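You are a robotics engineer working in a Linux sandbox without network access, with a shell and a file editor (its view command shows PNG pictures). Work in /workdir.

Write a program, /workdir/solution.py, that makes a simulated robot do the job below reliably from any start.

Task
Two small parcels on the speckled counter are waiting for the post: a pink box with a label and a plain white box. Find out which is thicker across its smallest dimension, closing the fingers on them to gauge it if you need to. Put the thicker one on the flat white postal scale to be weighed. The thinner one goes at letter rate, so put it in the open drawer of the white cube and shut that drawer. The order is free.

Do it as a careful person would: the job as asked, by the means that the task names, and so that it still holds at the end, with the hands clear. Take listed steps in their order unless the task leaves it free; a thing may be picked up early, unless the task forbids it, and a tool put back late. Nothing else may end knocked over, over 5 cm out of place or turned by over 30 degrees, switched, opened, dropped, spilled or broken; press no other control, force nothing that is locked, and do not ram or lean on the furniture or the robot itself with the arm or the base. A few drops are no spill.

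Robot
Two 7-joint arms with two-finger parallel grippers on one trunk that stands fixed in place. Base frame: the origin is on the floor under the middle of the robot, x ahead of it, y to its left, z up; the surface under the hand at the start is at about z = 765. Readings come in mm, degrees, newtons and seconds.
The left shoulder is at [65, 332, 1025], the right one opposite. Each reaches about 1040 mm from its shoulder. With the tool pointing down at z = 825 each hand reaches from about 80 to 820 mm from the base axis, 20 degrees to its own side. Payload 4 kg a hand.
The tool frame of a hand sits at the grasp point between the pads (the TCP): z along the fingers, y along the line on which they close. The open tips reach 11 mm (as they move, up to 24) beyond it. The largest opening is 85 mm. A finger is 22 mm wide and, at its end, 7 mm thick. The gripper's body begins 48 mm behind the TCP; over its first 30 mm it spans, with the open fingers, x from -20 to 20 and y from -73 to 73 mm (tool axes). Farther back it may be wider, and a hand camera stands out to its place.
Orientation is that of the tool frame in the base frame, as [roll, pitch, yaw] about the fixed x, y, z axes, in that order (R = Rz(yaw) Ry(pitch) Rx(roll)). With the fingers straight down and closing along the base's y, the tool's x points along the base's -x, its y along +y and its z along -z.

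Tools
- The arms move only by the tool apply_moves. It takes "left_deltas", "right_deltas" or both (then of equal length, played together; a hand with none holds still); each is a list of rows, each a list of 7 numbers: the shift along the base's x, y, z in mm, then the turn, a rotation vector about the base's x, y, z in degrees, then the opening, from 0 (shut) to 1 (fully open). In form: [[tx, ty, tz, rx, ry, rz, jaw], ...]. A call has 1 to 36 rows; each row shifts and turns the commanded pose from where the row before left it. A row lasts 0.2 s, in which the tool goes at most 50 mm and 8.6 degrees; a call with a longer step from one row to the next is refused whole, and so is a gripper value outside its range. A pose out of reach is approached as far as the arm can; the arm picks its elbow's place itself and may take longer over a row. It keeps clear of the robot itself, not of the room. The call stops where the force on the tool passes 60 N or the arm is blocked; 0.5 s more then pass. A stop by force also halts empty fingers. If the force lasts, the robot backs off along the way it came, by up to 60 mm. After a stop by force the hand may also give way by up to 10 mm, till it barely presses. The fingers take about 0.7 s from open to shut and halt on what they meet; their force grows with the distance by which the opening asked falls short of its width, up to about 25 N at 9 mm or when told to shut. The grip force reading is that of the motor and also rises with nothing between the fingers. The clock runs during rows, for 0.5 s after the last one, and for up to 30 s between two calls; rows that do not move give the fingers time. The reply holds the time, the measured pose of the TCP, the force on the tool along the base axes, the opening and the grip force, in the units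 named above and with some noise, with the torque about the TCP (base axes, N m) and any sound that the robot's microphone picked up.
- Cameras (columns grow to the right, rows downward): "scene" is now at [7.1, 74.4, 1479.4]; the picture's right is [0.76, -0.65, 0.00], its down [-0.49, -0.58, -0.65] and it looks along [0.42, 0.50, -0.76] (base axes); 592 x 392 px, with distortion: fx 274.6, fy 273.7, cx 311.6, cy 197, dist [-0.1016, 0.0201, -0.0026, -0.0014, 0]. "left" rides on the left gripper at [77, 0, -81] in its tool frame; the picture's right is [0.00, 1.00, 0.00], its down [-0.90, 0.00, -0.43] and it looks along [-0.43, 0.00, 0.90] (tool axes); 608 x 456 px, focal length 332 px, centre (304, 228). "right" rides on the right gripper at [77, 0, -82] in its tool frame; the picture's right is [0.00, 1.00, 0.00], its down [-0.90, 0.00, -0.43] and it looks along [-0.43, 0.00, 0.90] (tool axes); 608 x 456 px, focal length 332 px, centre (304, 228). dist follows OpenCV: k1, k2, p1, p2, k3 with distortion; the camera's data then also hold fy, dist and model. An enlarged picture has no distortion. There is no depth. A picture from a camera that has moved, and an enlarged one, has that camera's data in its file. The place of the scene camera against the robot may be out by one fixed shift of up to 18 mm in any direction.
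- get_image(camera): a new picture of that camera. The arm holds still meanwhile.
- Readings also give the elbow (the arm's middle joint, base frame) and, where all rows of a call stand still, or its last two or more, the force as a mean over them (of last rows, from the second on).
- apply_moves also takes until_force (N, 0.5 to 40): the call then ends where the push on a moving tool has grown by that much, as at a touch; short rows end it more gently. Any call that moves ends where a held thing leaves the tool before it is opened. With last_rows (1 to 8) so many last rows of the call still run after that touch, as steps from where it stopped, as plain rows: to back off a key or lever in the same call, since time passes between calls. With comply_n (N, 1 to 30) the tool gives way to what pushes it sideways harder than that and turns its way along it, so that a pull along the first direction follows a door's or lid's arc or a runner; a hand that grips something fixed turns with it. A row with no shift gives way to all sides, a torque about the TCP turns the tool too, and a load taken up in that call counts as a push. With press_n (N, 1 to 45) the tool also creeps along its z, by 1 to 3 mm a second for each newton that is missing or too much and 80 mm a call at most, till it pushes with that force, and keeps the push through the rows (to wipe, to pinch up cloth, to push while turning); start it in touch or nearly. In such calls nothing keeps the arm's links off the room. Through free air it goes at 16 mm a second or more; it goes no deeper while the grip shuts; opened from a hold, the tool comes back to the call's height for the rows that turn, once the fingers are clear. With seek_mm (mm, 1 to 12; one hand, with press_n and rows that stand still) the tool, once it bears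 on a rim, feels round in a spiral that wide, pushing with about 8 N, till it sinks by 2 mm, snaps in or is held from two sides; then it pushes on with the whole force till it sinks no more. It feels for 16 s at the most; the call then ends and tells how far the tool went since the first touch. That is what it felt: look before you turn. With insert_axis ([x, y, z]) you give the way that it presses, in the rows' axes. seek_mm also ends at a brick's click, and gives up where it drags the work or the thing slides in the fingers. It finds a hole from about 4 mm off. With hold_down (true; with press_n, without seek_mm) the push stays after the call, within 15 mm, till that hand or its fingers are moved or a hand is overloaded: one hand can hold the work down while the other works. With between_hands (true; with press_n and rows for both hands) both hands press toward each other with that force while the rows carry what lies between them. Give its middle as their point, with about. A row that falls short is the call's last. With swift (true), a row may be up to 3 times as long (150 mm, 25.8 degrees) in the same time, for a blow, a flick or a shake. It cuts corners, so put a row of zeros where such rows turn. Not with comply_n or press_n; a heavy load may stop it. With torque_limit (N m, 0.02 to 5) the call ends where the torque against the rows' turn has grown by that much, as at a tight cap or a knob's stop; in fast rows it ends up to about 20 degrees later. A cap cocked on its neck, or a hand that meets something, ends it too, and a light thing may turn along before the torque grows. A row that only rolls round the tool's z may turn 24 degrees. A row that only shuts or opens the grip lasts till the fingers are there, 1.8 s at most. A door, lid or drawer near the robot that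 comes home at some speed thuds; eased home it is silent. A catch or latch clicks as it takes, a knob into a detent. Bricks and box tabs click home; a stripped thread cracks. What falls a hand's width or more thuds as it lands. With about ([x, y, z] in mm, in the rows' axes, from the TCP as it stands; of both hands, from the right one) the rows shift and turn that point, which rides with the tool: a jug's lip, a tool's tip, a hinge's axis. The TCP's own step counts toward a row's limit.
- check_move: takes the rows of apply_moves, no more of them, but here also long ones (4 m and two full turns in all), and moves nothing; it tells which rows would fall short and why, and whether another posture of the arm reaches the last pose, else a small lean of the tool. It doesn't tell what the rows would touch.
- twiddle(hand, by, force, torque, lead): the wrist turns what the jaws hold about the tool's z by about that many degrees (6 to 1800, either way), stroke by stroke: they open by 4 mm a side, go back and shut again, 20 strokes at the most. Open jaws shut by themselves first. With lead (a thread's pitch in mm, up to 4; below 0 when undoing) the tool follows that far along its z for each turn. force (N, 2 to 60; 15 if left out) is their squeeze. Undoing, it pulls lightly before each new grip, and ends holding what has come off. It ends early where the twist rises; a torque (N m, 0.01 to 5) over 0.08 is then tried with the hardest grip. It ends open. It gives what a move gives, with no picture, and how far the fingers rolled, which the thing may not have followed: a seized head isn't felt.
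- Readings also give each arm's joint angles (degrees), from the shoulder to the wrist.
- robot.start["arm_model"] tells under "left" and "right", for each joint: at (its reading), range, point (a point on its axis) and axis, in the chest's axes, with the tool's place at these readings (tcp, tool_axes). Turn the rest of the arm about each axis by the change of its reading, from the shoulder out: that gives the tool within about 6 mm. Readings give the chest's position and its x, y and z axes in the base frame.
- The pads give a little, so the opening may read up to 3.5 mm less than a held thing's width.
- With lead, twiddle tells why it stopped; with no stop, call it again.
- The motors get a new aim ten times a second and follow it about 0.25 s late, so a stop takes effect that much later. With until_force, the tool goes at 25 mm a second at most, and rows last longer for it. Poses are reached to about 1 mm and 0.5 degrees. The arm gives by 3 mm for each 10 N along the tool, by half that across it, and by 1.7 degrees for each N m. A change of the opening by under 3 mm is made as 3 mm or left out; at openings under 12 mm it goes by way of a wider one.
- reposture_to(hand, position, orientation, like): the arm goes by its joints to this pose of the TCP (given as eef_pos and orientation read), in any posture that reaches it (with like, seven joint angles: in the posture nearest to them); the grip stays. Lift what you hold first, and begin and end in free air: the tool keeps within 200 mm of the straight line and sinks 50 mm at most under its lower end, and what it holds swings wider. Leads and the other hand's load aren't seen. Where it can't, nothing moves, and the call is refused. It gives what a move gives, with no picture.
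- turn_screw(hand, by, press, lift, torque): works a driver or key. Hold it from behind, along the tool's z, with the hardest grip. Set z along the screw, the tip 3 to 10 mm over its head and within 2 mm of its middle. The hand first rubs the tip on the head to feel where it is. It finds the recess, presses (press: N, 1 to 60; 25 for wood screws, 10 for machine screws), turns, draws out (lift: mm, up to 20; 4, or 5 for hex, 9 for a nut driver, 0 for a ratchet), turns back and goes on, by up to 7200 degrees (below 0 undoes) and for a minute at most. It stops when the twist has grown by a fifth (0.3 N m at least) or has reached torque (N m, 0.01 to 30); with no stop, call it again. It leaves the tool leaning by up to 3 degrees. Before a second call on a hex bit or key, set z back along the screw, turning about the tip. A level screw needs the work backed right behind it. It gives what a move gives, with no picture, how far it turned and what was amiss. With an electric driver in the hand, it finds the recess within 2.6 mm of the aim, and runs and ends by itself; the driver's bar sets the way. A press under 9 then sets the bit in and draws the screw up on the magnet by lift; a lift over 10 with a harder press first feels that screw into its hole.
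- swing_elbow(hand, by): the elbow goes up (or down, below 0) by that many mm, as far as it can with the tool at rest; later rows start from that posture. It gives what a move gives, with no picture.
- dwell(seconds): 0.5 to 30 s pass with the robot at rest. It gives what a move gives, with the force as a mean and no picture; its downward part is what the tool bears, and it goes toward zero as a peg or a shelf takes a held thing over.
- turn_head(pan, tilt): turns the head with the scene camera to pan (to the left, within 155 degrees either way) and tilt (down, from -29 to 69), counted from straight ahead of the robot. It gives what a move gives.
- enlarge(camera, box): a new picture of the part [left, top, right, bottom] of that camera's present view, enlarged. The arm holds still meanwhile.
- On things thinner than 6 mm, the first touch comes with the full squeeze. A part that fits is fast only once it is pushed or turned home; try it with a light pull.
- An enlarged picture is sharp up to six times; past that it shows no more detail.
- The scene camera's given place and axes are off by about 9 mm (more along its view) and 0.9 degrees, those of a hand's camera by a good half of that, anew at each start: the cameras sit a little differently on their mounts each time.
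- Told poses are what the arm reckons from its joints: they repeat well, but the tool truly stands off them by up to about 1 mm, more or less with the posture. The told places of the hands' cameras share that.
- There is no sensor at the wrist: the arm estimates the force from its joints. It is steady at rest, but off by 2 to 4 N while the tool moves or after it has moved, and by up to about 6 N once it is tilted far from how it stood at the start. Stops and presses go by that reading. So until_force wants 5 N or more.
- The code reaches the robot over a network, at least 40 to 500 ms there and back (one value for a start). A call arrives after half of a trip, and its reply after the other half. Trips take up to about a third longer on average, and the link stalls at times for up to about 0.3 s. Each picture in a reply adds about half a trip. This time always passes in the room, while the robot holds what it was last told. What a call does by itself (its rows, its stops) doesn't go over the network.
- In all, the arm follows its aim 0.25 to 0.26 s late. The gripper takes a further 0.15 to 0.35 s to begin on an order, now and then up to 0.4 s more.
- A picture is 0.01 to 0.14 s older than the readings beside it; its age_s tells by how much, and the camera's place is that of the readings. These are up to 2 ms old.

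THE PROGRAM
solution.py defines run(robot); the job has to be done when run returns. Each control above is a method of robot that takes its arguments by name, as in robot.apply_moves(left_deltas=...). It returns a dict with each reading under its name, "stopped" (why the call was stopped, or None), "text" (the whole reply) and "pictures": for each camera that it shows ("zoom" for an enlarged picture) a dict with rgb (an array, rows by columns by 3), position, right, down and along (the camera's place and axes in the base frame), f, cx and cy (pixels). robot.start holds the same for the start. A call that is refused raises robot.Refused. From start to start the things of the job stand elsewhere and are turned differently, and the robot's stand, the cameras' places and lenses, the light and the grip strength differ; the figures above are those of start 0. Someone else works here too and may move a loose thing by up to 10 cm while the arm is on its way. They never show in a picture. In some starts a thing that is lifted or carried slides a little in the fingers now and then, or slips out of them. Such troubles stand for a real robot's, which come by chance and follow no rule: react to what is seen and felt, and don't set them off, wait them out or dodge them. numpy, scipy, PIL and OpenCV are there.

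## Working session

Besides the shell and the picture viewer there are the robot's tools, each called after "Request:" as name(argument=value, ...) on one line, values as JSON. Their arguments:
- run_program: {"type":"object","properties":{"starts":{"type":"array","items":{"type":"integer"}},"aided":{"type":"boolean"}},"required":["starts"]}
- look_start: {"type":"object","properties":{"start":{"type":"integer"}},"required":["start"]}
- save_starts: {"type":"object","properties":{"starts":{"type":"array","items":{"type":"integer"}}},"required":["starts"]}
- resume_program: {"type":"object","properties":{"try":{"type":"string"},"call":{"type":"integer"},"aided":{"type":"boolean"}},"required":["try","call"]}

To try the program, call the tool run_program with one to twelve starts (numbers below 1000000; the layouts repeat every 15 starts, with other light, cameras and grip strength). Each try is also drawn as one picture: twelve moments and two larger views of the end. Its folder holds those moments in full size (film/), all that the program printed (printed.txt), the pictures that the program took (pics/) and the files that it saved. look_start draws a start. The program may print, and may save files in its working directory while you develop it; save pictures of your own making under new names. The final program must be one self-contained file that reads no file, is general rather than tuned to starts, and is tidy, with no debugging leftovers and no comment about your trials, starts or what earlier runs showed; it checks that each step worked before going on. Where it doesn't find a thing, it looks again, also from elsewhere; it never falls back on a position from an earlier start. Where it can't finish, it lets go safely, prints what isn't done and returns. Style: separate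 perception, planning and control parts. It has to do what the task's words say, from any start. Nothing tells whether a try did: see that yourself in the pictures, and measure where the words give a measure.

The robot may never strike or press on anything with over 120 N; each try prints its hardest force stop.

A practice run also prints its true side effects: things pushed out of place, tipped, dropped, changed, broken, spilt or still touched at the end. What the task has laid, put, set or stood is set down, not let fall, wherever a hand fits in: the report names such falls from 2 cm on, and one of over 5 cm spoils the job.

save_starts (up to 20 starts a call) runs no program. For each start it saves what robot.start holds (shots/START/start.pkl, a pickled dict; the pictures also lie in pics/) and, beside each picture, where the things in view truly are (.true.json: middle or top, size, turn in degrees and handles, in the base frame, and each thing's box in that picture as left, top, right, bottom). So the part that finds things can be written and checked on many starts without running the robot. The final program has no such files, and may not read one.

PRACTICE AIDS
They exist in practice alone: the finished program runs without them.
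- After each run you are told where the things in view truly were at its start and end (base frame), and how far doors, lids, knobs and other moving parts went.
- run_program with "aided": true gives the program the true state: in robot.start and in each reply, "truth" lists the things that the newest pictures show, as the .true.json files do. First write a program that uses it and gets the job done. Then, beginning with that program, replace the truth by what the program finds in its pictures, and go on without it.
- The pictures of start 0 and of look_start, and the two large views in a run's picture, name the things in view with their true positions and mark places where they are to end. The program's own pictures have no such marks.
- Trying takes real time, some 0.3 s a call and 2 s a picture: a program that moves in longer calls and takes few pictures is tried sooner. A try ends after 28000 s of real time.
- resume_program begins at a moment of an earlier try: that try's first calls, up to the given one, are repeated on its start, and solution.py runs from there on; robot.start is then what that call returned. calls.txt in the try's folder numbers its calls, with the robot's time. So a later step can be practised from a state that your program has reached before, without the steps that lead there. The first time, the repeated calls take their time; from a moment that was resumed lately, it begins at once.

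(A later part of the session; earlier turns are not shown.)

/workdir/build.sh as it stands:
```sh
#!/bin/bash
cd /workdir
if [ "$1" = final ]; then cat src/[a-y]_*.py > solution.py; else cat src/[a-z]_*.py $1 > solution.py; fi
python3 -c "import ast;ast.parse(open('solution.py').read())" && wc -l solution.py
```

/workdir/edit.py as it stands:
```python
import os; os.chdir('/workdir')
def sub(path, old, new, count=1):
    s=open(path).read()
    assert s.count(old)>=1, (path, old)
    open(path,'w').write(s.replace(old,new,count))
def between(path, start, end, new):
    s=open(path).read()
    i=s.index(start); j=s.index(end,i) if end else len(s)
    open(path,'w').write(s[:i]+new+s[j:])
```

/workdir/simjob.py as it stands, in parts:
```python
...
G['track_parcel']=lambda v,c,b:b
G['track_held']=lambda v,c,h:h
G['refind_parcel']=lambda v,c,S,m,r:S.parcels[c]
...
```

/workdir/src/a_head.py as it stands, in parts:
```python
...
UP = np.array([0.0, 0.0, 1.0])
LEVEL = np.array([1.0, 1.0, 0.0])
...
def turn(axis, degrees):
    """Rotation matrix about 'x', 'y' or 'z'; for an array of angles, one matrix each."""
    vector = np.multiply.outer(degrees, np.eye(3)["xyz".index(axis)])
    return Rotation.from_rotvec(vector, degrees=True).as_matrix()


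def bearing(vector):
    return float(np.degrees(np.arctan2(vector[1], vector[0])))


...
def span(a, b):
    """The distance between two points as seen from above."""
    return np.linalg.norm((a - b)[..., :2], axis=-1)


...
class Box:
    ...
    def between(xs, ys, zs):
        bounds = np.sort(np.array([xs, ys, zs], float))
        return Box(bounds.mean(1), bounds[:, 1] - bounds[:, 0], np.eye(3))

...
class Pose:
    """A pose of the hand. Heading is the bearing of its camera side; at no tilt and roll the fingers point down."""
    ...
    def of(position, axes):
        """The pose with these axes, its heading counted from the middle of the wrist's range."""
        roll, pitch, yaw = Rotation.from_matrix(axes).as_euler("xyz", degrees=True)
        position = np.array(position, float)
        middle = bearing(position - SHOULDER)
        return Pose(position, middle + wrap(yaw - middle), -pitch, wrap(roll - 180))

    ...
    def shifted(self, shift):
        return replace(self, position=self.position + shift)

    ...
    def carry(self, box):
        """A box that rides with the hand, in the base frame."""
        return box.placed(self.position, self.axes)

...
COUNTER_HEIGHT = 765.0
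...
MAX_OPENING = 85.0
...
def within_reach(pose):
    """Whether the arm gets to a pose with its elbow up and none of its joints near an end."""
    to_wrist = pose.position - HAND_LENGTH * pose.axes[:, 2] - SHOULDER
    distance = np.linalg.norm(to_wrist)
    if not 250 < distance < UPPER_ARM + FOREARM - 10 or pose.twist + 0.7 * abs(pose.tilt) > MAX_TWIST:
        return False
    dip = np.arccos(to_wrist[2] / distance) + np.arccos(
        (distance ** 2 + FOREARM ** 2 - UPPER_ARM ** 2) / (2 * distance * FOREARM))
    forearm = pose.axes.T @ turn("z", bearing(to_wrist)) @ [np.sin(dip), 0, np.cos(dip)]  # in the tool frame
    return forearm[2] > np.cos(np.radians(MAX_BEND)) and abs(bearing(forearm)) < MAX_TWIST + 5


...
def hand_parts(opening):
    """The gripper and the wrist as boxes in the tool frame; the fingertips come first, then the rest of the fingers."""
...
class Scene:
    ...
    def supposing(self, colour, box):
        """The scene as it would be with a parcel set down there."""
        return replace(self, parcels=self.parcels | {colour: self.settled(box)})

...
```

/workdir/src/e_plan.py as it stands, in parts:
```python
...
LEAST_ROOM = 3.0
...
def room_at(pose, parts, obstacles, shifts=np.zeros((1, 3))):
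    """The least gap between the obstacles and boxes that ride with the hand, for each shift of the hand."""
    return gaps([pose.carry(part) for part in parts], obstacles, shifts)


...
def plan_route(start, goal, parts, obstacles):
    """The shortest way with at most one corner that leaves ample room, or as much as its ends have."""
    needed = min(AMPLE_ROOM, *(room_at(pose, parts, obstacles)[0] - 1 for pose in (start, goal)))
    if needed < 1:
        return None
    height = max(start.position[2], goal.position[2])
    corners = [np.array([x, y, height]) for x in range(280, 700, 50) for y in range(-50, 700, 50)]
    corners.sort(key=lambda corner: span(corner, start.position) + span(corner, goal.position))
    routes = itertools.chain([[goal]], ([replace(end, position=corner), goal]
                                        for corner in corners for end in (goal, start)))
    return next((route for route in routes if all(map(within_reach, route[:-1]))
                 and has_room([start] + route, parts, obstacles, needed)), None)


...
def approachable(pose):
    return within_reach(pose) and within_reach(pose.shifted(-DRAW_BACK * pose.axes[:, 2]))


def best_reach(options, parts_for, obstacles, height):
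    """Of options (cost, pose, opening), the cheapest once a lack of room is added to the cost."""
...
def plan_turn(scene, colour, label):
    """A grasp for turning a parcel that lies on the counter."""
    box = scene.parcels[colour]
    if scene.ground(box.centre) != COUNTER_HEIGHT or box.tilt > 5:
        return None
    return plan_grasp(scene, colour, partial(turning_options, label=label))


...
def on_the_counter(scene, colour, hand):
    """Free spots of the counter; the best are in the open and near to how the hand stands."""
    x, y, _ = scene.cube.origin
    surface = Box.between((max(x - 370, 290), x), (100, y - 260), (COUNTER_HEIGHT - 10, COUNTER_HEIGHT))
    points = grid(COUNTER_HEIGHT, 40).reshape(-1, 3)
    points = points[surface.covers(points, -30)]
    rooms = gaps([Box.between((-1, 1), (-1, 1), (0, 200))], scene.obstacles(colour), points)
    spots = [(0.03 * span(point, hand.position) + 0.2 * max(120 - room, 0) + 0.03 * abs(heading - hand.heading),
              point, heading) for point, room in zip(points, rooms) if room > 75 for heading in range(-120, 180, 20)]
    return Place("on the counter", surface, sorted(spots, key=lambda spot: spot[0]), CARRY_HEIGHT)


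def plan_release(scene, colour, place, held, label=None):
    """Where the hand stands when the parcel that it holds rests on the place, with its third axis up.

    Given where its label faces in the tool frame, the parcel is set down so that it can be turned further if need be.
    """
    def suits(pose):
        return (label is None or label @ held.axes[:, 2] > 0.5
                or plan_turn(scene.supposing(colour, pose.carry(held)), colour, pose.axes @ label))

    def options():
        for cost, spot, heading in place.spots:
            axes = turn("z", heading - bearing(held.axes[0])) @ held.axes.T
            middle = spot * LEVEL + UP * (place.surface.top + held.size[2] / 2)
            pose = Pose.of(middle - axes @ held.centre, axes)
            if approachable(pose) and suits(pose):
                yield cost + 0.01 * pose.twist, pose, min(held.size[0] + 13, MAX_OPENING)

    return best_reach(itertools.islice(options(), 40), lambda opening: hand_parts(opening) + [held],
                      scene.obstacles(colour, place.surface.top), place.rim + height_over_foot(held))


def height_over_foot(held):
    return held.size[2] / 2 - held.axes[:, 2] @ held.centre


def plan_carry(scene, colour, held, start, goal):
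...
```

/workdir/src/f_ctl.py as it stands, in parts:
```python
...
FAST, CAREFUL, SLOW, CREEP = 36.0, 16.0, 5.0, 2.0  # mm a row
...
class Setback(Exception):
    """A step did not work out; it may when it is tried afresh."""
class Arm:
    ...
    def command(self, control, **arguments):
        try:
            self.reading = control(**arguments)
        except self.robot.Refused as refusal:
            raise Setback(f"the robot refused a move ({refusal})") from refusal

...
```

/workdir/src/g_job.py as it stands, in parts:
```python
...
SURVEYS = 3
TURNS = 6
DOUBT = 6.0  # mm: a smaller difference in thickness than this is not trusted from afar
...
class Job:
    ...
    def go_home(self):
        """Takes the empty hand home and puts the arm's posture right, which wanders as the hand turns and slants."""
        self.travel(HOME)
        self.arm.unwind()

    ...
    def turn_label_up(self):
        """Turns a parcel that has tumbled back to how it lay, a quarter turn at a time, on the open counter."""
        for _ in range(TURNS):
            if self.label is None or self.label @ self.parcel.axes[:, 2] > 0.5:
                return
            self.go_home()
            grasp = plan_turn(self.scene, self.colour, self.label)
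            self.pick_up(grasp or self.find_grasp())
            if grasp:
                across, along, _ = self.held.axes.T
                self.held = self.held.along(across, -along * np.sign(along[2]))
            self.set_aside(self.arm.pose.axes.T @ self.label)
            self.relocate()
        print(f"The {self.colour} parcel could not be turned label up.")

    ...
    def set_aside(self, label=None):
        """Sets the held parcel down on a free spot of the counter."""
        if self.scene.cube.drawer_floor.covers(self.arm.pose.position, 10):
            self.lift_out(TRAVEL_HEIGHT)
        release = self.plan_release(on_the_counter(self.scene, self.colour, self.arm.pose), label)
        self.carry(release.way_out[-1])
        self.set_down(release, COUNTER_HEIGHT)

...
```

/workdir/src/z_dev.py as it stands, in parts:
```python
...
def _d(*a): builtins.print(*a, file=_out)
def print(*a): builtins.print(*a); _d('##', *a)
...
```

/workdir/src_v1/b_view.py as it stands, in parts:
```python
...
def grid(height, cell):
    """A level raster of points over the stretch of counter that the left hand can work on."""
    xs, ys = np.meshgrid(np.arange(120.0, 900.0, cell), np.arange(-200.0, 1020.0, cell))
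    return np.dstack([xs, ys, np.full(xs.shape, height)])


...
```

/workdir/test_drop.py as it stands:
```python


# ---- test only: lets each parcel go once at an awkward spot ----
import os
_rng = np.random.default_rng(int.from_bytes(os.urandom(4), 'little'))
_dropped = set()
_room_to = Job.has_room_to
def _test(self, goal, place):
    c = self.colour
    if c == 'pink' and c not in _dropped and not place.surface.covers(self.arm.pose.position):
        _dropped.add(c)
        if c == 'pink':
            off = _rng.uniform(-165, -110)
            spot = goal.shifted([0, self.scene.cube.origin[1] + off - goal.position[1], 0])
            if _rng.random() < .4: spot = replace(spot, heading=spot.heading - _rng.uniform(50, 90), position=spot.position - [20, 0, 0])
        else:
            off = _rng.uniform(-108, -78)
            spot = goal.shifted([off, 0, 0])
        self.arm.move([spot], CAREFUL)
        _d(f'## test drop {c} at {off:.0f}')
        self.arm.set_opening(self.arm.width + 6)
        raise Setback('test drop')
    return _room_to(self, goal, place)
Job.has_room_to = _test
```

```bash
cd /workdir && python3 - <<'EOF'
from edit import *
sub('src/a_head.py','MAX_TWIST + 5','MAX_TWIST + 15')
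sub('src/e_plan.py','grid(COUNTER_HEIGHT, 40)','grid(COUNTER_HEIGHT, 30)')
sub('src/e_plan.py','range(-120, 180, 20)','range(-120, 180, 15)')
between('src/e_plan.py','def plan_release(','def height_over_foot','''def plan_release(scene, colour, place, held, label=None):
    """Where the hand stands when the parcel that it holds rests on the place, with its third axis up.

    Given where its label faces in the tool frame, the parcel is set down so that it can be turned further if need be.
    """
    opening = min(held.size[0] + 13, MAX_OPENING)
    parts, obstacles = hand_parts(opening) + [held], scene.obstacles(colour, place.surface.top)

    def suits(pose):
        return (approachable(pose) and room_at(pose, parts, obstacles)[0] >= LEAST_ROOM
                and (label is None or label @ held.axes[:, 2] > 0.5
                     or plan_turn(scene.supposing(colour, pose.carry(held)), colour, pose.axes @ label)))

    def options():
        for cost, spot, heading in place.spots:
            axes = turn("z", heading - bearing(held.axes[0])) @ held.axes.T
            middle = spot * LEVEL + UP * (place.surface.top + held.size[2] / 2)
            pose = Pose.of(middle - axes @ held.centre, axes)
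            if suits(pose):
                yield cost + 0.01 * pose.twist, pose, opening

    return best_reach(itertools.islice(options(), 40), lambda _: parts, obstacles, place.rim + height_over_foot(held))


''')
EOF
export OMP_NUM_THREADS=1 OPENBLAS_NUM_THREADS=1 MALLOC_TRIM_THRESHOLD_=1000000000 MALLOC_MMAP_THRESHOLD_=1000000000
sed -i "s/G\['track_held'\]=lambda v,c,h:h/G['track_held']=lambda v,c,h:replace(h,axes=turn('y',np.random.normal(0,2.5))@h.axes)/" simjob.py
time python3 simjob.py out 90 | cut -c1-260
```

```text
True 3 xy=[-327. -234.] face=0 yaw=85 up=-1 3 0 [22. 58.  0. 11. 96.  9. 52.] 268 [] 0
True 4 xy=[-255. -241.] face=1 yaw=-176 up=-0 4 0 [  0.  54.  68.  16. 101.   0.  21.] 299 ['ack with the pink parcel: the arm fell short.'] 1
True 7 xy=[-298. -254.] face=0 yaw=-64 up=-1 5 0 [  0.  50.  63.  14. 100.  15.  22.] 327 ['ack with the pink parcel: the arm fell short.'] 1
True 12 xy=[-291. -260.] face=0 yaw=-19 up=-1 5 0 [  0.  57.  36.  20. 114.  14.  17.] 266 ['ack with the pink parcel: the arm fell short.'] 1
True 21 xy=[-312. -203.] face=0 yaw=40 up=-1 4 0 [  0.  56.  44.  14. 102.   6.  22.] 286 ['ack with the pink parcel: the arm fell short.'] 1
True 34 xy=[-212. -202.] face=1 yaw=-36 up=0 5 1 [ 0. 47. 18.  9. 89.  0. 16.] 377 ['ack with the pink parcel: the arm fell short.'] 1
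True 36 xy=[-244. -224.] face=0 yaw=143 up=-1 5 0 [ 0. 50. 73. 17. 98.  9. 15.] 324 ['ack with the pink parcel: the arm fell short.'] 1
True 42 xy=[-288. -170.] face=1 yaw=-77 up=-0 5 1 [  7.  58.   0.  11. 128.  12.  55.] 269 [] 0
True 50 xy=[-307. -206.] face=1 yaw=-60 up=-0 4 0 [109.  52.  59.   7. 107.   3.   0.] 308 [] 0
True 59 xy=[-314. -269.] face=0 yaw=-63 up=-1 5 0 [ 0. 37. 37. 13. 85.  0. 22.] 418 ['ack with the pink parcel: the arm fell short.'] 1
True 65 xy=[-208. -213.] face=0 yaw=-173 up=1 2 0 [125.  87. 157.  12. 135.  32.  70.] 96 ['ke this, it cannot be set down in the drawer.'] 1
True 80 xy=[-258. -261.] face=1 yaw=7 up=0 4 0 [110.  62.  49.  12. 128.   2.   0.] 240 [] 0
True 82 xy=[-267. -243.] face=0 yaw=110 up=-1 5 0 [ 0. 35. 47. 15. 95.  0. 22.] 436 ['ack with the pink parcel: the arm fell short.'] 1
True 87 xy=[-280. -265.] face=0 yaw=-78 up=-1 5 0 [  0.  64.  40.  18. 113.  14.  22.] 220 ['ack with the pink parcel: the arm fell short.'] 1
True 89 xy=[-235. -247.] face=1 yaw=90 up=-0 5 0 [ 0. 50. 50. 10. 76.  0. 17.] 322 ['ack with the pink parcel: the arm fell short.'] 1
ok 90 of 90 drags [78 12] grasps [ 0 31  1 25 21 12] worst [ 0. 35.  0.  3. 76.  0.  0.] elbow drop [220.  316.6 436. ] t 23
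real	4m35.454s
user	8m44.455s
sys	0m15.037s
```

```bash
cd /workdir && export OMP_NUM_THREADS=1 OPENBLAS_NUM_THREADS=1 MALLOC_TRIM_THRESHOLD_=1000000000 MALLOC_MMAP_THRESHOLD_=1000000000; dd(){ awk '{k=$0; sub(/^[a-z_]+ /,"",k); if(k!=p) print; p=k}'; }; for s in 7 12 36; do python3 simjob.py out $s v | dd | grep -E -B3 -A2 "175\." | head -12; echo; done; grep -n "MAX_TWIST" src/*.py
```

```text
pick_up [357. 441. 832.] [105.   0.   0.] [-151.  -69.  -80.  126.  -67.   85.   -6.]
carry [329. 481. 832.] [90. -2. -0.] [-161.  -64.  -83.  127.  -65.   82.   17.]
bring [329. 481. 990.] [90. -2. -0.] [-155.  -51.  -66.  111.  -46.   96.    6.]
bring [330. 591. 991.] [90. -3. -0.] [-175.  -40.  -90.  100.  -40.   85.    2.]
carry [330. 524. 832.] [90. -4.  0.] [-173.  -50. -101.  121.  -57.   67.   11.]
set_down [330. 522. 804.] [90. -4.  0.] [-174.  -53. -105.  123.  -61.   64.   14.]
_touch [330. 522. 788.] [90. -4.  0.] [-175.  -56. -105.  124.  -65.   65.   17.]
rise [ 330.  527. 1005.] [90. -4.  0.] [-162.  -38.  -82.  104.  -38.   88.   -3.]
travel [ 400.  380. 1100.] [90. -0. -0.] [-134.  -43.  -66.   91.  -40.  106.  -27.]

pick_up [413. 441. 832.] [-60.  -0.  -0.] [-167.  -35. -132.  117.  -37.   45.  118.]
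carry [379. 481. 832.] [90. -3. -0.] [-161.  -53.  -99.  119.  -59.   69.    1.]
bring [379. 481. 991.] [90. -3.  0.] [-153.  -41.  -83.  104.  -41.   86.  -13.]
bring [385. 602. 993.] [89. -0. -1.] [-175.  -53.  -80.   93.  -53.   96.    5.]
carry [390. 519. 832.] [90.  1.  0.] [-163.  -67.  -87.  115.  -68.   82.    8.]
set_down [390. 520. 805.] [90.  1. -0.] [-164.  -69.  -90.  117.  -71.   80.    9.]

approach [390. 383. 818.] [90.  0.  0.] [-169.  -29. -148.  125.  -28.   33.  -48.]
feel_along [390. 383. 787.] [90.  0.  0.] [-173.  -33. -153.  126.  -33.   27.  -44.]
pick_up [390. 383. 832.] [90.  0.  0.] [-168.  -27. -146.  124.  -26.   36.  -50.]
carry [379. 438. 832.] [90.  1. -0.] [-175.  -27. -145.  124.  -25.   35.  -42.]
bring [379. 438. 991.] [90.  1.  0.] [-163.  -11. -135.  109.   -7.   63.  -60.]
bring [ 404.  620. 1007.] [86.  7. -3.] [-175.  -31. -108.   93.  -31.   71.  -15.]
free_hand [404. 620. 829.] [86.  7. -3.] [-175.  -62.  -96.  109.  -69.   70.   15.]
free_hand [405. 618. 765.] [86.  7. -3.] [-175.  -77.  -91.  111.  -84.   79.   21.]
rise [ 401.  575. 1005.] [86.  7. -3.] [-166.  -57.  -69.   98.  -57.   96.    8.]
travel [ 400.  380. 1100.] [90.  0. -0.] [-141.  -54.  -55.   91.  -47.  117.  -15.]

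src/a_head.py:181:MAX_TWIST, MAX_BEND = 150.0, 104.0  # of the wrist
src/a_head.py:192:    if not 250 < distance < UPPER_ARM + FOREARM - 10 or pose.twist + 0.7 * abs(pose.tilt) > MAX_TWIST:
src/a_head.py:197:    return forearm[2] > np.cos(np.radians(MAX_BEND)) and abs(bearing(forearm)) < MAX_TWIST + 15
```

```bash
cd /workdir && python3 - <<'EOF'
from edit import *
sub('src/e_plan.py','''    routes = itertools.chain([[goal]], ([replace(end, position=corner), goal]
                                        for corner in corners for end in (goal, start)))
''','''    routes = [[goal]] + [[replace(end, position=corner), goal] for corner in corners for end in (goal, start)]
    if max(abs(start.tilt), abs(goal.tilt)) > 30:  # turning at a slant would swing the wrist past the shoulder
        routes.insert(0, [Pose(end.position, end.heading) for end in (start, goal)] + [goal])
''')
sub('src/g_job.py','''            self.set_aside(self.arm.pose.axes.T @ self.label)
''','''            self.set_aside(self.arm.pose.axes.T @ self.label)
            self.go_home()
''')
EOF
export OMP_NUM_THREADS=1 OPENBLAS_NUM_THREADS=1 MALLOC_TRIM_THRESHOLD_=1000000000 MALLOC_MMAP_THRESHOLD_=1000000000
time python3 simjob.py out 90 | cut -c1-260
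```

```text
True 65 xy=[-208. -213.] face=0 yaw=-173 up=1 2 0 [120.  82. 152.   5. 133.  33.  70.] 121 ['ke this, it cannot be set down in the drawer.'] 1
True 69 xy=[-230. -198.] face=0 yaw=157 up=1 2 0 [118.  75. 124.  14. 104.  33.  32.] 157 ['ke this, it cannot be set down in the drawer.'] 1
False 80 xy=[-258. -261.] face=1 yaw=7 up=0 7 0 [120.  69. 109.  13. 145.  24.  10.] 193 ['The pink parcel could not be turned label up.'] 1
ok 89 of 90 drags [79 11] grasps [ 0 30  2 27 26  3  1  1] worst [57. 52. 77.  4. 74.  0.  9.] elbow drop [205.  260.2 302. ] t 42
real	7m7.081s
user	13m59.746s
sys	0m3.101s
```

```bash
cd /workdir && export OMP_NUM_THREADS=1 OPENBLAS_NUM_THREADS=1 MALLOC_TRIM_THRESHOLD_=1000000000 MALLOC_MMAP_THRESHOLD_=1000000000; for i in 1 2 3; do python3 simjob.py out 80 v | grep -E "^(feel_along|_touch|\()" | cut -c1-200; echo; done
```

```text
feel_along [337. 511. 809.] [97.  0.  0.] [-27.  27.   8. 127.  -8.  27. -55.]
_touch [330. 461. 809.] [90. -2.  0.] [-24.  25.   5. 131.  -9.  25. -53.]
feel_along [330. 461. 809.] [90.  0.  0.] [-22.  25.   6. 132.  -6.  23. -58.]
_touch [330. 461. 811.] [90. -1.  0.] [-23.  24.   5. 132.  -7.  25. -56.]
feel_along [330. 470. 807.] [-90.  38.  -0.] [-47.  43.   6. 111. -30.  62. 165.]
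_touch [397. 434. 819.] [-75. -54.  -0.] [ 45.  56.  40. 112.  19.  50.  47.]
feel_along [405. 449. 822.] [ 15. -45.  -0.] [-20.  57.  -5.  76.   5.  92.  -1.]
_touch [396. 437. 792.] [105.  42.   0.] [  42.   53.   43.  117.    8.   38. -120.]
feel_along [393. 448. 787.] [105.   0.   0.] [-18.  32.   2. 124.  -3.  25. -82.]
_touch [329. 715. 808.] [90.  3.  0.] [-46.  38.  12. 104.  -9.  37. -28.]
(True, '80 xy=[-258. -261.] face=1 yaw=7 up=0', 5, 0, array([120.,  67., 109.,  11., 145.,  12.,  10.]), 201, [], 19)

feel_along [337. 511. 809.] [97.  0.  0.] [-27.  27.   8. 127.  -8.  27. -55.]
_touch [330. 462. 809.] [90. -4.  0.] [-27.  25.   4. 130. -12.  27. -49.]
feel_along [330. 461. 809.] [90.  0.  0.] [-22.  25.   6. 132.  -6.  23. -57.]
_touch [330. 459. 811.] [90.  2.  0.] [-19.  24.   7. 133.  -4.  23. -61.]
feel_along [330. 469. 807.] [-90.  38.  -0.] [-47.  43.   5. 111. -29.  62. 164.]
_touch [397. 435. 821.] [-75. -52.  -0.] [ 44.  53.  38. 113.  20.  48.  47.]
feel_along [405. 449. 822.] [ 15. -45.  -0.] [-20.  57.  -5.  76.   5.  92.  -1.]
_touch [396. 436. 791.] [105.  45.   0.] [  44.   55.   44.  116.    8.   39. -121.]
feel_along [393. 448. 787.] [105.   0.   0.] [-18.  32.   2. 124.  -3.  25. -83.]
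_touch [329. 718. 809.] [90. -3.  0.] [-54.  40.   4.  97.  -6.  46. -29.]
(True, '80 xy=[-258. -261.] face=1 yaw=7 up=0', 5, 0, array([119.,  67., 112.,  12., 146.,  12.,  11.]), 201, [], 23)

feel_along [337. 511. 809.] [97.  0.  0.] [-27.  27.   8. 127.  -8.  27. -55.]
_touch [330. 457. 809.] [90.  5.  0.] [-13.  24.  10. 134.   1.  20. -68.]
feel_along [330. 468. 807.] [-90.  38.  -0.] [-47.  43.   5. 111. -30.  62. 164.]
_touch [396. 436. 821.] [-75. -48.  -0.] [ 42.  51.  38. 114.  20.  46.  49.]
feel_along [405. 450. 822.] [ 15. -45.  -0.] [-20.  57.  -4.  76.   5.  92.  -1.]
_touch [396. 437. 790.] [105.  43.   0.] [  43.   54.   44.  117.    8.   38. -120.]
feel_along [393. 448. 787.] [105.   0.   0.] [-18.  32.   2. 124.  -3.  25. -82.]
_touch [329. 718. 808.] [90. -2.  0.] [-51.  40.   7.  98.  -8.  45. -27.]
(True, '80 xy=[-258. -261.] face=1 yaw=7 up=0', 4, 0, array([120.,  67., 113.,  11., 145.,  12.,  11.]), 201, [], 24)
```

```bash
cd /workdir && python3 - <<'EOF'
from edit import *
sub('src/e_plan.py','''    def suits(pose):
        return (approachable(pose) and room_at(pose, parts, obstacles)[0] >= LEAST_ROOM
                and (label is None or label @ held.axes[:, 2] > 0.5
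                     or plan_turn(scene.supposing(colour, pose.carry(held)), colour, pose.axes @ label)))
''','''    def turnable(pose):
        astray = [replace(pose.shifted([-6, 0, 0]), heading=pose.heading + error) for error in (-4, 4)]
        return all(plan_turn(scene.supposing(colour, hand.carry(held)), colour, hand.axes @ label) for hand in astray)

    def suits(pose):
        return (approachable(pose) and room_at(pose, parts, obstacles)[0] >= LEAST_ROOM
                and (label is None or label @ held.axes[:, 2] > 0.5 or turnable(pose)))
''')
sub('src/g_job.py','TURNS = 6','TURNS = 8')
sub('src/e_plan.py','itertools.islice(options(), 40)','itertools.islice(options(), 30)')
EOF
export OMP_NUM_THREADS=1 OPENBLAS_NUM_THREADS=1 MALLOC_TRIM_THRESHOLD_=1000000000 MALLOC_MMAP_THRESHOLD_=1000000000
time python3 simjob.py out 90 | cut -c1-260
```

```text
True 60 xy=[-219. -218.] face=0 yaw=10 up=1 2 0 [128.  79. 143.  31. 133.  29.  79.] 136 ['ke this, it cannot be set down in the drawer.'] 1
True 65 xy=[-208. -213.] face=0 yaw=-173 up=1 2 0 [128.  88. 152.  11. 135.  33.  70.] 93 ['ke this, it cannot be set down in the drawer.'] 1
ok 90 of 90 drags [79 11] grasps [ 0 30  2 27 31] worst [55. 57. 82.  4. 89.  0.  9.] elbow drop [203.  261.2 273. ] t 32
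real	8m47.553s
user	17m17.135s
sys	0m2.749s
```

```bash
cd /workdir && (cat test_drop.py; echo "DOUBT = 100.0") > test_both.py && ./build.sh test_both.py
```

```text
1666 solution.py
```

Request:
run_program(starts=[1,3,5,8,13,14], aided=true)

```text
start 1: the program ran to its end; ended at 628 s after 264 calls; force stops 0; side effects: none; picture: runs/013_start1/film.png
truly, at the start (base frame, mm): tag pack middle [595.0, 74.0, 815.0], turned 93.0 degrees; postal scale pan top [660.0, 351.0, 783.0], turned 0.0 degrees; clip box middle [433.0, 465.0, 777.0], turned -63.0 degrees; white cube lower drawer compartment top [431.0, 822.0, 786.0], turned -90.0 degrees; white cube lower drawer middle [413.0, 822.0, 835.0], slid to 200.0 (shut 0.0, open 225.0); beaded wooden stand middle [630.0, 810.0, 1179.0], turned 0.0 degrees; white cube upper drawer middle [613.0, 822.0, 995.0], slid to 0.0 (shut 0.0, open 225.0); postal scale tare button middle [715.0, 247.0, 784.0], slid to -0.0 (shut 0.0, open 2.0); label printer middle [615.0, 835.0, 1276.0], turned -55.0 degrees; white backdrop board middle [440.0, -232.0, 767.0], turned 3.0 degrees; postal scale middle [660.0, 333.0, 774.0], turned 0.0 degrees
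truly, at the end (base frame, mm): tag pack middle [659.0, 351.0, 833.0], turned 90.0 degrees; white cube lower drawer middle [613.0, 822.0, 835.0], slid to 0.0 (shut 0.0, open 225.0); sewing machine start button middle [507.0, -710.0, 950.0], slid to -0.0 (shut 0.0, open 3.0); white backdrop board middle [440.0, -232.0, 767.0], turned 3.0 degrees; postal scale middle [660.0, 333.0, 774.0], turned 0.0 degrees
truly, parts that move: white cube lower drawer slides from 0 (shut) to 225 (open) mm: 200 at the start, -0 to 200 on the way, 0 at the end; white cube upper drawer slides from 0 (shut) to 225 (open) mm: 0 at the start, 0 to 0 on the way, 0 at the end; postal scale tare button slides from 0 (shut) to 2 (open) mm: -0 at the start, -0 to -0 on the way, -0 at the end; white desk upper corner drawer slides from 0 (shut) to 268 (open) mm: 0 at the start, 0 to 0 on the way, 0 at the end; white desk lower corner drawer slides from 0 (shut) to 268 (open) mm: 0 at the start, 0 to 0 on the way, 0 at the end; sewing machine start button slides from 0 (shut) to 3 (open) mm: -0 at the start, -0 to -0 on the way, -0 at the end
Thickness: pink 24 mm, white 50 mm.
Setback with the pink parcel: it slipped out of the fingers.
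Setback with the pink parcel: it is not where it was.
Setback with the pink parcel: it slipped out of the fingers.
Setback with the pink parcel: it slipped out of the fingers.
Setback with the pink parcel: test drop.
Setback with the pink parcel: it slipped out of the fingers.
The pink parcel is in the drawer.
The drawer is shut.
Setback with the white parcel: it slipped out of the fingers.
The white parcel is on the scale.

start 3: the program ran to its end; ended at 688 s after 259 calls; force stops 0; side effects: none; picture: runs/013_start3/film.png
truly, at the start (base frame, mm): tag pack middle [439.0, 209.0, 815.0], turned -95.0 degrees; postal scale pan top [594.0, 448.0, 783.0], turned 0.0 degrees; clip box middle [405.0, 578.0, 777.0], turned -155.0 degrees; white cube lower drawer compartment top [431.0, 872.0, 786.0], turned -90.0 degrees; white cube lower drawer middle [413.0, 872.0, 835.0], slid to 200.0 (shut 0.0, open 225.0); white cube upper drawer middle [613.0, 872.0, 995.0], slid to 0.0 (shut 0.0, open 225.0); beaded wooden stand middle [630.0, 860.0, 1179.0], turned 0.0 degrees; white backdrop board middle [374.0, -135.0, 767.0], turned 3.0 degrees; postal scale middle [594.0, 430.0, 774.0], turned 0.0 degrees; white cube middle [645.0, 872.0, 938.0], turned -90.0 degrees; postal scale tare button middle [649.0, 344.0, 784.0], slid to -0.0 (shut 0.0, open 2.0)
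truly, at the end (base frame, mm): tag pack middle [595.0, 449.0, 833.0], turned -90.0 degrees; white cube lower drawer middle [613.0, 872.0, 835.0], slid to 0.0 (shut 0.0, open 225.0); sewing machine reverse button middle [507.0, -660.0, 985.0], slid to -0.0 (shut 0.0, open 3.0); sewing machine start button middle [507.0, -660.0, 950.0], slid to -0.0 (shut 0.0, open 3.0); postal scale middle [594.0, 430.0, 774.0], turned 0.0 degrees; postal scale tare button middle [649.0, 344.0, 784.0], slid to -0.0 (shut 0.0, open 2.0); sewing machine needle bar middle [556.0, -675.0, 899.0], slid to 0.3 (shut 0.0, open 20.0); sewing machine bobbin door middle [442.0, -675.0, 806.0], turned to 0.0 degrees (shut 0.0, open 92.0); sewing machine presser foot middle [571.0, -675.0, 877.0], slid to 0.1 (shut 0.0, open 12.0); white backdrop board middle [374.0, -135.0, 767.0], turned 3.0 degrees; leather bookmark middle [320.0, -670.0, 766.0], turned -90.0 degrees
truly, parts that move: white cube lower drawer slides from 0 (shut) to 225 (open) mm: 200 at the start, -0 to 200 on the way, 0 at the end; white cube upper drawer slides from 0 (shut) to 225 (open) mm: 0 at the start, 0 to 0 on the way, 0 at the end; postal scale tare button slides from 0 (shut) to 2 (open) mm: -0 at the start, -0 to -0 on the way, -0 at the end; white desk upper corner drawer slides from 0 (shut) to 268 (open) mm: 0 at the start, 0 to 0 on the way, 0 at the end; white desk lower corner drawer slides from 0 (shut) to 268 (open) mm: 0 at the start, 0 to 0 on the way, 0 at the end; sewing machine reverse button slides from 0 (shut) to 3 (open) mm: -0 at the start, -0 to -0 on the way, -0 at the end; sewing machine start button slides from 0 (shut) to 3 (open) mm: -0 at the start, -0 to -0 on the way, -0 at the end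; sewing machine needle bar slides from 0 (shut) to 20 (open) mm: 0.3 at the start, 0.3 to 0.3 on the way, 0.3 at the end
Thickness: pink 25 mm, white 50 mm.
Setback with the pink parcel: it slipped out of the fingers.
Setback with the pink parcel: test drop.
Setback with the pink parcel: it slipped out of the fingers.
Setback with the pink parcel: it slipped out of the fingers.
The pink parcel is in the drawer.
The drawer is shut.
The white parcel is on the scale.

start 5: the program ran to its end; ended at 855 s after 336 calls; force stops 0; side effects: none; picture: runs/013_start5/film.png
truly, at the start (base frame, mm): tag pack middle [321.0, 238.0, 815.0], turned 117.0 degrees; postal scale pan top [610.0, 419.0, 783.0], turned 0.0 degrees; clip box middle [436.0, 386.0, 777.0], turned -107.0 degrees; white cube lower drawer middle [363.0, 772.0, 835.0], slid to 200.0 (shut 0.0, open 225.0); white backdrop board middle [390.0, -164.0, 767.0], turned 3.0 degrees; postal scale middle [610.0, 401.0, 774.0], turned 0.0 degrees; scrunchie middle [130.0, 650.0, 738.0], turned 52.0 degrees
truly, at the end (base frame, mm): tag pack middle [610.0, 419.0, 833.0], turned 90.0 degrees; white cube lower drawer middle [563.0, 772.0, 835.0], slid to 0.0 (shut 0.0, open 225.0); postal scale middle [610.0, 401.0, 774.0], turned 0.0 degrees; postal scale tare button middle [665.0, 315.0, 784.0], slid to -0.0 (shut 0.0, open 2.0); white backdrop board middle [390.0, -164.0, 767.0], turned 3.0 degrees; white cube upper drawer middle [563.0, 772.0, 995.0], slid to 0.0 (shut 0.0, open 225.0)
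truly, parts that move: white cube lower drawer slides from 0 (shut) to 225 (open) mm: 200 at the start, -0 to 200 on the way, 0 at the end; postal scale tare button slides from 0 (shut) to 2 (open) mm: -0 at the start, -0 to -0 on the way, -0 at the end; white cube upper drawer slides from 0 (shut) to 225 (open) mm: 0 at the start, 0 to 0 on the way, 0 at the end
Thickness: pink 24 mm, white 50 mm.
Setback with the pink parcel: test drop.
Setback with the pink parcel: it slipped out of the fingers.
Setback with the pink parcel: it slipped out of the fingers.
Setback with the pink parcel: it slipped out of the fingers.
The pink parcel is in the drawer.
The drawer is shut.
Setback with the white parcel: it slipped out of the fingers.
The white parcel is on the scale.

start 8: the program ran to its end; ended at 553 s after 218 calls; force stops 0; side effects: none; picture: runs/013_start8/film.png
truly, at the start (base frame, mm): tag pack middle [314.0, 97.0, 815.0], turned 58.0 degrees; postal scale pan top [610.0, 252.0, 783.0], turned 0.0 degrees; clip box middle [426.0, 436.0, 777.0], turned -50.0 degrees; white cube lower drawer middle [363.0, 872.0, 835.0], slid to 200.0 (shut 0.0, open 225.0); postal scale middle [610.0, 234.0, 774.0], turned 0.0 degrees; postal scale tare button middle [665.0, 148.0, 784.0], slid to -0.0 (shut 0.0, open 2.0); white cube upper drawer middle [563.0, 872.0, 995.0], slid to 0.0 (shut 0.0, open 225.0); beaded wooden stand middle [580.0, 860.0, 1179.0], turned 0.0 degrees
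truly, at the end (base frame, mm): tag pack middle [610.0, 252.0, 833.0], turned 90.0 degrees; white cube lower drawer middle [563.0, 872.0, 835.0], slid to 0.0 (shut 0.0, open 225.0); sewing machine reverse button middle [457.0, -660.0, 985.0], slid to -0.0 (shut 0.0, open 3.0); sewing machine start button middle [457.0, -660.0, 950.0], slid to -0.0 (shut 0.0, open 3.0); white backdrop board middle [390.0, -331.0, 767.0], turned 3.0 degrees; sewing machine needle bar middle [506.0, -675.0, 899.0], slid to 0.3 (shut 0.0, open 20.0); postal scale middle [610.0, 234.0, 774.0], turned 0.0 degrees; sewing machine presser foot middle [521.0, -675.0, 877.0], slid to 0.1 (shut 0.0, open 12.0); sewing machine bobbin door middle [392.0, -675.0, 806.0], turned to 0.0 degrees (shut 0.0, open 92.0); leather bookmark middle [270.0, -670.0, 766.0], turned -90.0 degrees
truly, parts that move: white cube lower drawer slides from 0 (shut) to 225 (open) mm: 200 at the start, -0 to 200 on the way, 0 at the end; postal scale tare button slides from 0 (shut) to 2 (open) mm: -0 at the start, -0 to -0 on the way, -0 at the end; white cube upper drawer slides from 0 (shut) to 225 (open) mm: 0 at the start, 0 to 0 on the way, 0 at the end; white desk lower corner drawer slides from 0 (shut) to 268 (open) mm: 0 at the start, 0 to 0 on the way, 0 at the end; sewing machine reverse button slides from 0 (shut) to 3 (open) mm: -0 at the start, -0 to -0 on the way, -0 at the end; sewing machine start button slides from 0 (shut) to 3 (open) mm: -0 at the start, -0 to -0 on the way, -0 at the end; sewing machine needle bar slides from 0 (shut) to 20 (open) mm: 0.3 at the start, 0.3 to 0.3 on the way, 0.3 at the end; sewing machine presser foot slides from 0 (shut) to 12 (open) mm: 0.1 at the start, 0.1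 to 0.1 on the way, 0.1 at the end
Thickness: pink 23 mm, white 50 mm.
Setback with the pink parcel: test drop.
Setback with the pink parcel: it is not where it was.
The pink parcel is in the drawer.
The drawer is shut.
The white parcel is on the scale.

start 13: the program ran to its end; ended at 672 s after 295 calls; force stops 0; side effects: none; picture: runs/013_start13/film.png
truly, at the start (base frame, mm): tag pack middle [507.0, 109.0, 815.0], turned -40.0 degrees; postal scale pan top [660.0, 327.0, 783.0], turned 0.0 degrees; clip box middle [443.0, 455.0, 777.0], turned 137.0 degrees; white cube lower drawer compartment top [431.0, 872.0, 786.0], turned -90.0 degrees; white cube lower drawer middle [413.0, 872.0, 835.0], slid to 200.0 (shut 0.0, open 225.0); white backdrop board middle [440.0, -256.0, 767.0], turned 3.0 degrees
truly, at the end (base frame, mm): tag pack middle [661.0, 327.0, 833.0], turned -90.0 degrees; white cube lower drawer middle [613.0, 872.0, 835.0], slid to 0.0 (shut 0.0, open 225.0); sewing machine start button middle [507.0, -660.0, 950.0], slid to -0.0 (shut 0.0, open 3.0); white backdrop board middle [440.0, -256.0, 767.0], turned 3.0 degrees; sewing machine needle bar middle [556.0, -675.0, 899.0], slid to 0.3 (shut 0.0, open 20.0); postal scale middle [660.0, 309.0, 774.0], turned 0.0 degrees; sewing machine bobbin door middle [442.0, -675.0, 806.0], turned to 0.0 degrees (shut 0.0, open 92.0); sewing machine presser foot middle [571.0, -675.0, 877.0], slid to 0.1 (shut 0.0, open 12.0); leather bookmark middle [320.0, -670.0, 766.0], turned -90.0 degrees
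truly, parts that move: white cube lower drawer slides from 0 (shut) to 225 (open) mm: 200 at the start, -0 to 200 on the way, 0 at the end; postal scale tare button slides from 0 (shut) to 2 (open) mm: -0 at the start, -0 to -0 on the way, -0 at the end; white cube upper drawer slides from 0 (shut) to 225 (open) mm: 0 at the start, 0 to 0 on the way, 0 at the end; white desk upper corner drawer slides from 0 (shut) to 268 (open) mm: 0 at the start, 0 to 0 on the way, 0 at the end; white desk lower corner drawer slides from 0 (shut) to 268 (open) mm: 0 at the start, 0 to 0 on the way, 0 at the end; sewing machine start button slides from 0 (shut) to 3 (open) mm: -0 at the start, -0 to -0 on the way, -0 at the end; sewing machine needle bar slides from 0 (shut) to 20 (open) mm: 0.3 at the start, 0.3 to 0.3 on the way, 0.3 at the end; sewing machine bobbin door turns from 0 (shut) to 92 (open) degrees: 0 at the start, 0 to 0 on the way, 0 at the end
Thickness: pink 23 mm, white 50 mm.
Setback with the pink parcel: test drop.
Setback with the pink parcel: it slipped out of the fingers.
Setback with the pink parcel: it slipped out of the fingers.
Setback with the pink parcel: it slipped out of the fingers.
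The pink parcel is in the drawer.
The drawer is shut.
Setback with the white parcel: it slipped out of the fingers.
The white parcel is on the scale.

start 14: the program ran to its end; ended at 670 s after 276 calls; force stops 0; side effects: none; picture: runs/013_start14/film.png
truly, at the start (base frame, mm): tag pack middle [441.0, 47.0, 815.0], turned 50.0 degrees; postal scale pan top [660.0, 209.0, 783.0], turned 0.0 degrees; clip box middle [394.0, 314.0, 777.0], turned -61.0 degrees; white cube lower drawer compartment top [431.0, 822.0, 786.0], turned -90.0 degrees; white cube lower drawer middle [413.0, 822.0, 835.0], slid to 200.0 (shut 0.0, open 225.0); beaded wooden stand middle [630.0, 810.0, 1179.0], turned 0.0 degrees; white cube upper drawer middle [613.0, 822.0, 995.0], slid to 0.0 (shut 0.0, open 225.0)
truly, at the end (base frame, mm): tag pack middle [660.0, 209.0, 833.0], turned 90.0 degrees; white cube lower drawer middle [613.0, 822.0, 835.0], slid to 0.0 (shut 0.0, open 225.0); white backdrop board middle [440.0, -374.0, 767.0], turned 3.0 degrees; sewing machine start button middle [507.0, -710.0, 950.0], slid to -0.0 (shut 0.0, open 3.0)
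truly, parts that move: white cube lower drawer slides from 0 (shut) to 225 (open) mm: 200 at the start, -0 to 200 on the way, 0 at the end; white cube upper drawer slides from 0 (shut) to 225 (open) mm: 0 at the start, 0 to 0 on the way, 0 at the end; postal scale tare button slides from 0 (shut) to 2 (open) mm: -0 at the start, -0 to -0 on the way, -0 at the end; white desk upper corner drawer slides from 0 (shut) to 268 (open) mm: 0 at the start, 0 to 0 on the way, 0 at the end; white desk lower corner drawer slides from 0 (shut) to 268 (open) mm: 0 at the start, 0 to 0 on the way, 0 at the end; sewing machine start button slides from 0 (shut) to 3 (open) mm: -0 at the start, -0 to -0 on the way, -0 at the end
Thickness: pink 25 mm, white 50 mm.
Setback with the pink parcel: it slipped out of the fingers.
Setback with the pink parcel: it slipped out of the fingers.
Setback with the pink parcel: test drop.
Setback with the pink parcel: it slipped out of the fingers.
The pink parcel is in the drawer.
The drawer is shut.
The white parcel is on the scale.
```

```bash
cd /workdir && python3 slips.py 013 | grep -v "Box(" | cut -c1-170; cat slips.py
```

```text
013_start1 pink parcel: it slipped out of the finge | carry [384.8, 483.7, 833.4] prevF 8.2 F 0.1 held 6s stopped in row 9 (
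013_start1 pink parcel: it is not where it was. | approach [399.3, 477.4, 817.9] prevF 0.1 F 0.2 held 38s  
013_start1 pink parcel: it slipped out of the finge | carry [374.0, 481.9, 833.5] prevF 8.5 F 0.1 held 5s stopped in row 5 (
013_start1 pink parcel: it slipped out of the finge | carry [378.0, 487.2, 837.8] prevF 9.5 F 0.0 held 7s stopped in row 4 (
013_start1 pink parcel: test drop. | _test [377.7, 672.7, 991.2] prevF 8.9 F 0.1 held 21s  {'heard': 'thud'}
013_start1 pink parcel: it slipped out of the finge | carry [391.6, 479.6, 855.2] prevF 8.7 F 0.0 held 6s stopped in row 9 (
013_start1 white parcel: it slipped out of the fing | pick_up [594.8, 70.8, 893.5] prevF 5.8 F 0.1 held 1s  
013_start3 pink parcel: it slipped out of the finge | pick_up [405.8, 576.3, 830.9] prevF 7.9 F 0.1 held 2s stopped in row 3 (
013_start3 pink parcel: test drop. | _test [366.8, 711.5, 994.7] prevF 8.1 F 0.1 held 16s  
013_start3 pink parcel: it slipped out of the finge | pick_up [373.0, 531.9, 835.6] prevF 8.1 F 0.0 held 2s stopped in row 4 (
013_start3 pink parcel: it slipped out of the finge | bring [379.2, 541.4, 898.6] prevF 7.7 F 0.0 held 10s stopped in row 5 (
013_start5 pink parcel: test drop. | _test [307.4, 631.2, 992.0] prevF 8.3 F 0.1 held 18s  {'heard': 'thud'}
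013_start5 pink parcel: it slipped out of the finge | carry [399.7, 388.1, 866.4] prevF 7.5 F 0.0 held 38s stopped in row 36 
013_start5 pink parcel: it slipped out of the finge | bring [328.6, 440.4, 992.1] prevF 7.7 F 0.0 held 10s stopped in row 10 
013_start5 pink parcel: it slipped out of the finge | bring [317.4, 439.3, 969.8] prevF 6.7 F 0.1 held 11s stopped in row 9 (
013_start5 white parcel: it slipped out of the fing | carry [395.9, 335.4, 894.3] prevF 7.0 F 0.1 held 4s stopped in row 9 (
013_start8 pink parcel: test drop. | _test [307.4, 736.8, 992.0] prevF 6.3 F 0.1 held 15s  
013_start8 pink parcel: it is not where it was. | approach [370.2, 557.0, 821.6] prevF 0.1 F 0.2 held 74s  
013_start13 pink parcel: test drop. | _test [377.0, 753.0, 990.7] prevF 9.9 F 0.2 held 16s  
013_start13 pink parcel: it slipped out of the finge | bring [376.9, 643.4, 993.1] prevF 14.2 F 0.1 held 14s stopped in row 7 (
013_start13 pink parcel: it slipped out of the finge | carry [374.8, 596.7, 831.3] prevF 13.7 F 0.1 held 5s stopped in row 8 (
013_start13 pink parcel: it slipped out of the finge | bring [378.0, 540.0, 966.7] prevF 9.6 F 0.0 held 9s stopped in row 9 (
013_start13 white parcel: it slipped out of the fing | pick_up [502.8, 109.6, 892.8] prevF 10.9 F 0.0 held 1s stopped in row 3 (
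013_start14 pink parcel: it slipped out of the finge | pick_up [394.5, 313.3, 832.9] prevF 7.8 F 0.1 held 1s stopped in row 3 (
013_start14 pink parcel: it slipped out of the finge | bring [379.8, 478.4, 893.4] prevF 7.6 F 0.1 held 10s stopped in row 4 (
013_start14 pink parcel: test drop. | _test [379.6, 688.9, 993.0] prevF 8.0 F 0.0 held 16s  
013_start14 pink parcel: it slipped out of the finge | pick_up [420.1, 475.5, 835.1] prevF 8.0 F 0.0 held 2s stopped in row 4 (
import sys,glob,re,pickle,numpy as np
for d in sorted(glob.glob(f'runs/{sys.argv[1]}_*'),key=lambda d:int(d.split('start')[1])):
    lines=open(d+'/out.txt').read().split('\n'); L=pickle.load(open(d+'/log.pkl','rb'))
    calls=[]; pic=None; t_grip=None
    for i,l in enumerate(lines):
        m=re.match(r'(\d+) (\S+) ([\d.]+) (\[.*?\]).* w ([\d.]+) ([\d.]+) ?(.*)',l)
        if m:
            calls.append(m.groups())
            if 'grip/' in m.group(2): t_grip=float(m.group(3))
        m=re.match(r'\d+ pic (\d+)',l)
        if m: pic=int(m.group(1))
        if l.startswith('## Setback'):
            c,p=calls[-1],calls[-2]
            print(d[5:],l[20:60],'|',c[1].split('/')[1],c[3],'prevF',p[5],'F',c[5],'held %.0fs'%(float(c[2])-(t_grip or 0)),c[6][:18])
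        if l.startswith('  refind_parcel'):
            m=re.search(r'Box\(\[(.*?)\] \[(.*?)\] yaw=(\S+) tilt=(\d+)',l); tr=''
            if m:
                c=np.array(m.group(1).split(),float)
                T=[t for j in range(pic-2,pic+1) for t in (L[j]['truth'] or []) if t['name'] in('clip box','tag pack','shelf pack')]
                if T:
                    t=min(T[::-1],key=lambda t:np.linalg.norm(t['centre']-c)); tr=f"err {np.round(c-t['centre'])} true tilt {t['tilt']}"
            print('      ',l[19:],tr)
```

```bash
cd /workdir && python3 - <<'EOF'
import glob,re
# per hold: grip force and whether it ended in a slip
for run in ('008','009','012','013'):
    holds=[]
    for d in sorted(glob.glob(f'runs/{run}_*')):
        cur=None; row=[]
        for l in open(d+'/out.txt'):
            m=re.match(r'(\d+) (\S+) ([\d.]+) .* w ([\d.]+) ([\d.]+)',l)
            if m and m.group(2).endswith('pick_up/move'):
                cur=[float(m.group(3)),float(m.group(5))]; t=cur[0]
                if cur[1]<1.5: cur[1]=lastF
            if m: lastF=float(m.group(5)) if float(m.group(5))>1.5 else lastF if 'lastF' in dir() else 0; t=float(m.group(3))
            if cur and 'slipped' in l and l.startswith('##'): row.append(f'S{cur[1]:.0f}/{t-cur[0]:.0f}s'); holds.append((1,cur[1])); cur=None
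            if cur and m and ('let_go' in m.group(2) or '_test/set_opening' in m.group(2)): row.append(f'.{cur[1]:.0f}'); holds.append((0,cur[1])); cur=None
        print(d[5:],*row)
EOF
```

```text
008_start0 S7/5s
008_start1 S7/4s
008_start2
009_start10
009_start11
009_start12
009_start13
009_start14
009_start3
009_start4
009_start5
009_start6
009_start7
009_start8
009_start9
012_start0 S7/11s .3 .6 .6 .6 .5
012_start10 .6 S6/19s .7 .7 .8 .7 S7/7s S6/8s .6 .7
012_start12 .9 .9 .15 .16 .9 .12
012_start2 .10 .9 .8 .9 .8 .8
012_start4 .12 .11 .12 .12 .11 S10/13s .12 .9
012_start7 .11 .10 .11 .12 .11 .10
013_start1 S8/5s S8/4s S10/6s .10 .9 S9/4s .4 S6/0s .6
013_start13 .9 .9 .9 .14 S14/12s S14/4s S10/8s .9 S11/0s .11
013_start14 S8/0s S8/9s .8 .5 S8/0s .5 .8 .5 .5
013_start3 S8/0s .7 .8 S8/0s .8 .8 S8/9s .8 .8
013_start5 .8 .8 S8/37s .6 .7 .8 S7/9s S6/10s .8 S7/3s .6
013_start8 .7 .7 .8 .8 .7 .8
```

```bash
cd /workdir && cat > test_edge.py <<'EOF'


# ---- test only: lets the white parcel go on the move, round the scale's edge ----
import os
_rng = np.random.default_rng(int.from_bytes(os.urandom(4), 'little'))
_count = [0]
_room_to = Job.has_room_to
def _test(self, goal, place):
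    if self.colour == 'white' and _count[0] < 4 and span(self.arm.pose.position, goal.position) > 125:
        _count[0] += 1
        way = goal.position - self.arm.pose.position
        n = int(np.ceil(np.linalg.norm(way) / CAREFUL)); k = int(_rng.integers(1, 4))
        a, b = self.arm.opening / 85, (self.arm.width + 14) / 85
        rows = [[*(way / n).tolist(), 0, 0, 0, a if i < k else b] for i in range(k + 2)]
        self.arm.command(self.arm.robot.apply_moves, left_deltas=rows)
        self.arm.opening, self.arm.holding = b * 85, False
        _d(f'## test drop row {k}, pan x {place.surface.centre[0]:.0f}')
        raise Setback('test drop')
    return _room_to(self, goal, place)
Job.has_room_to = _test
Job.post = lambda self, colour: None
EOF
./build.sh test_edge.py
```

```text
1662 solution.py
```

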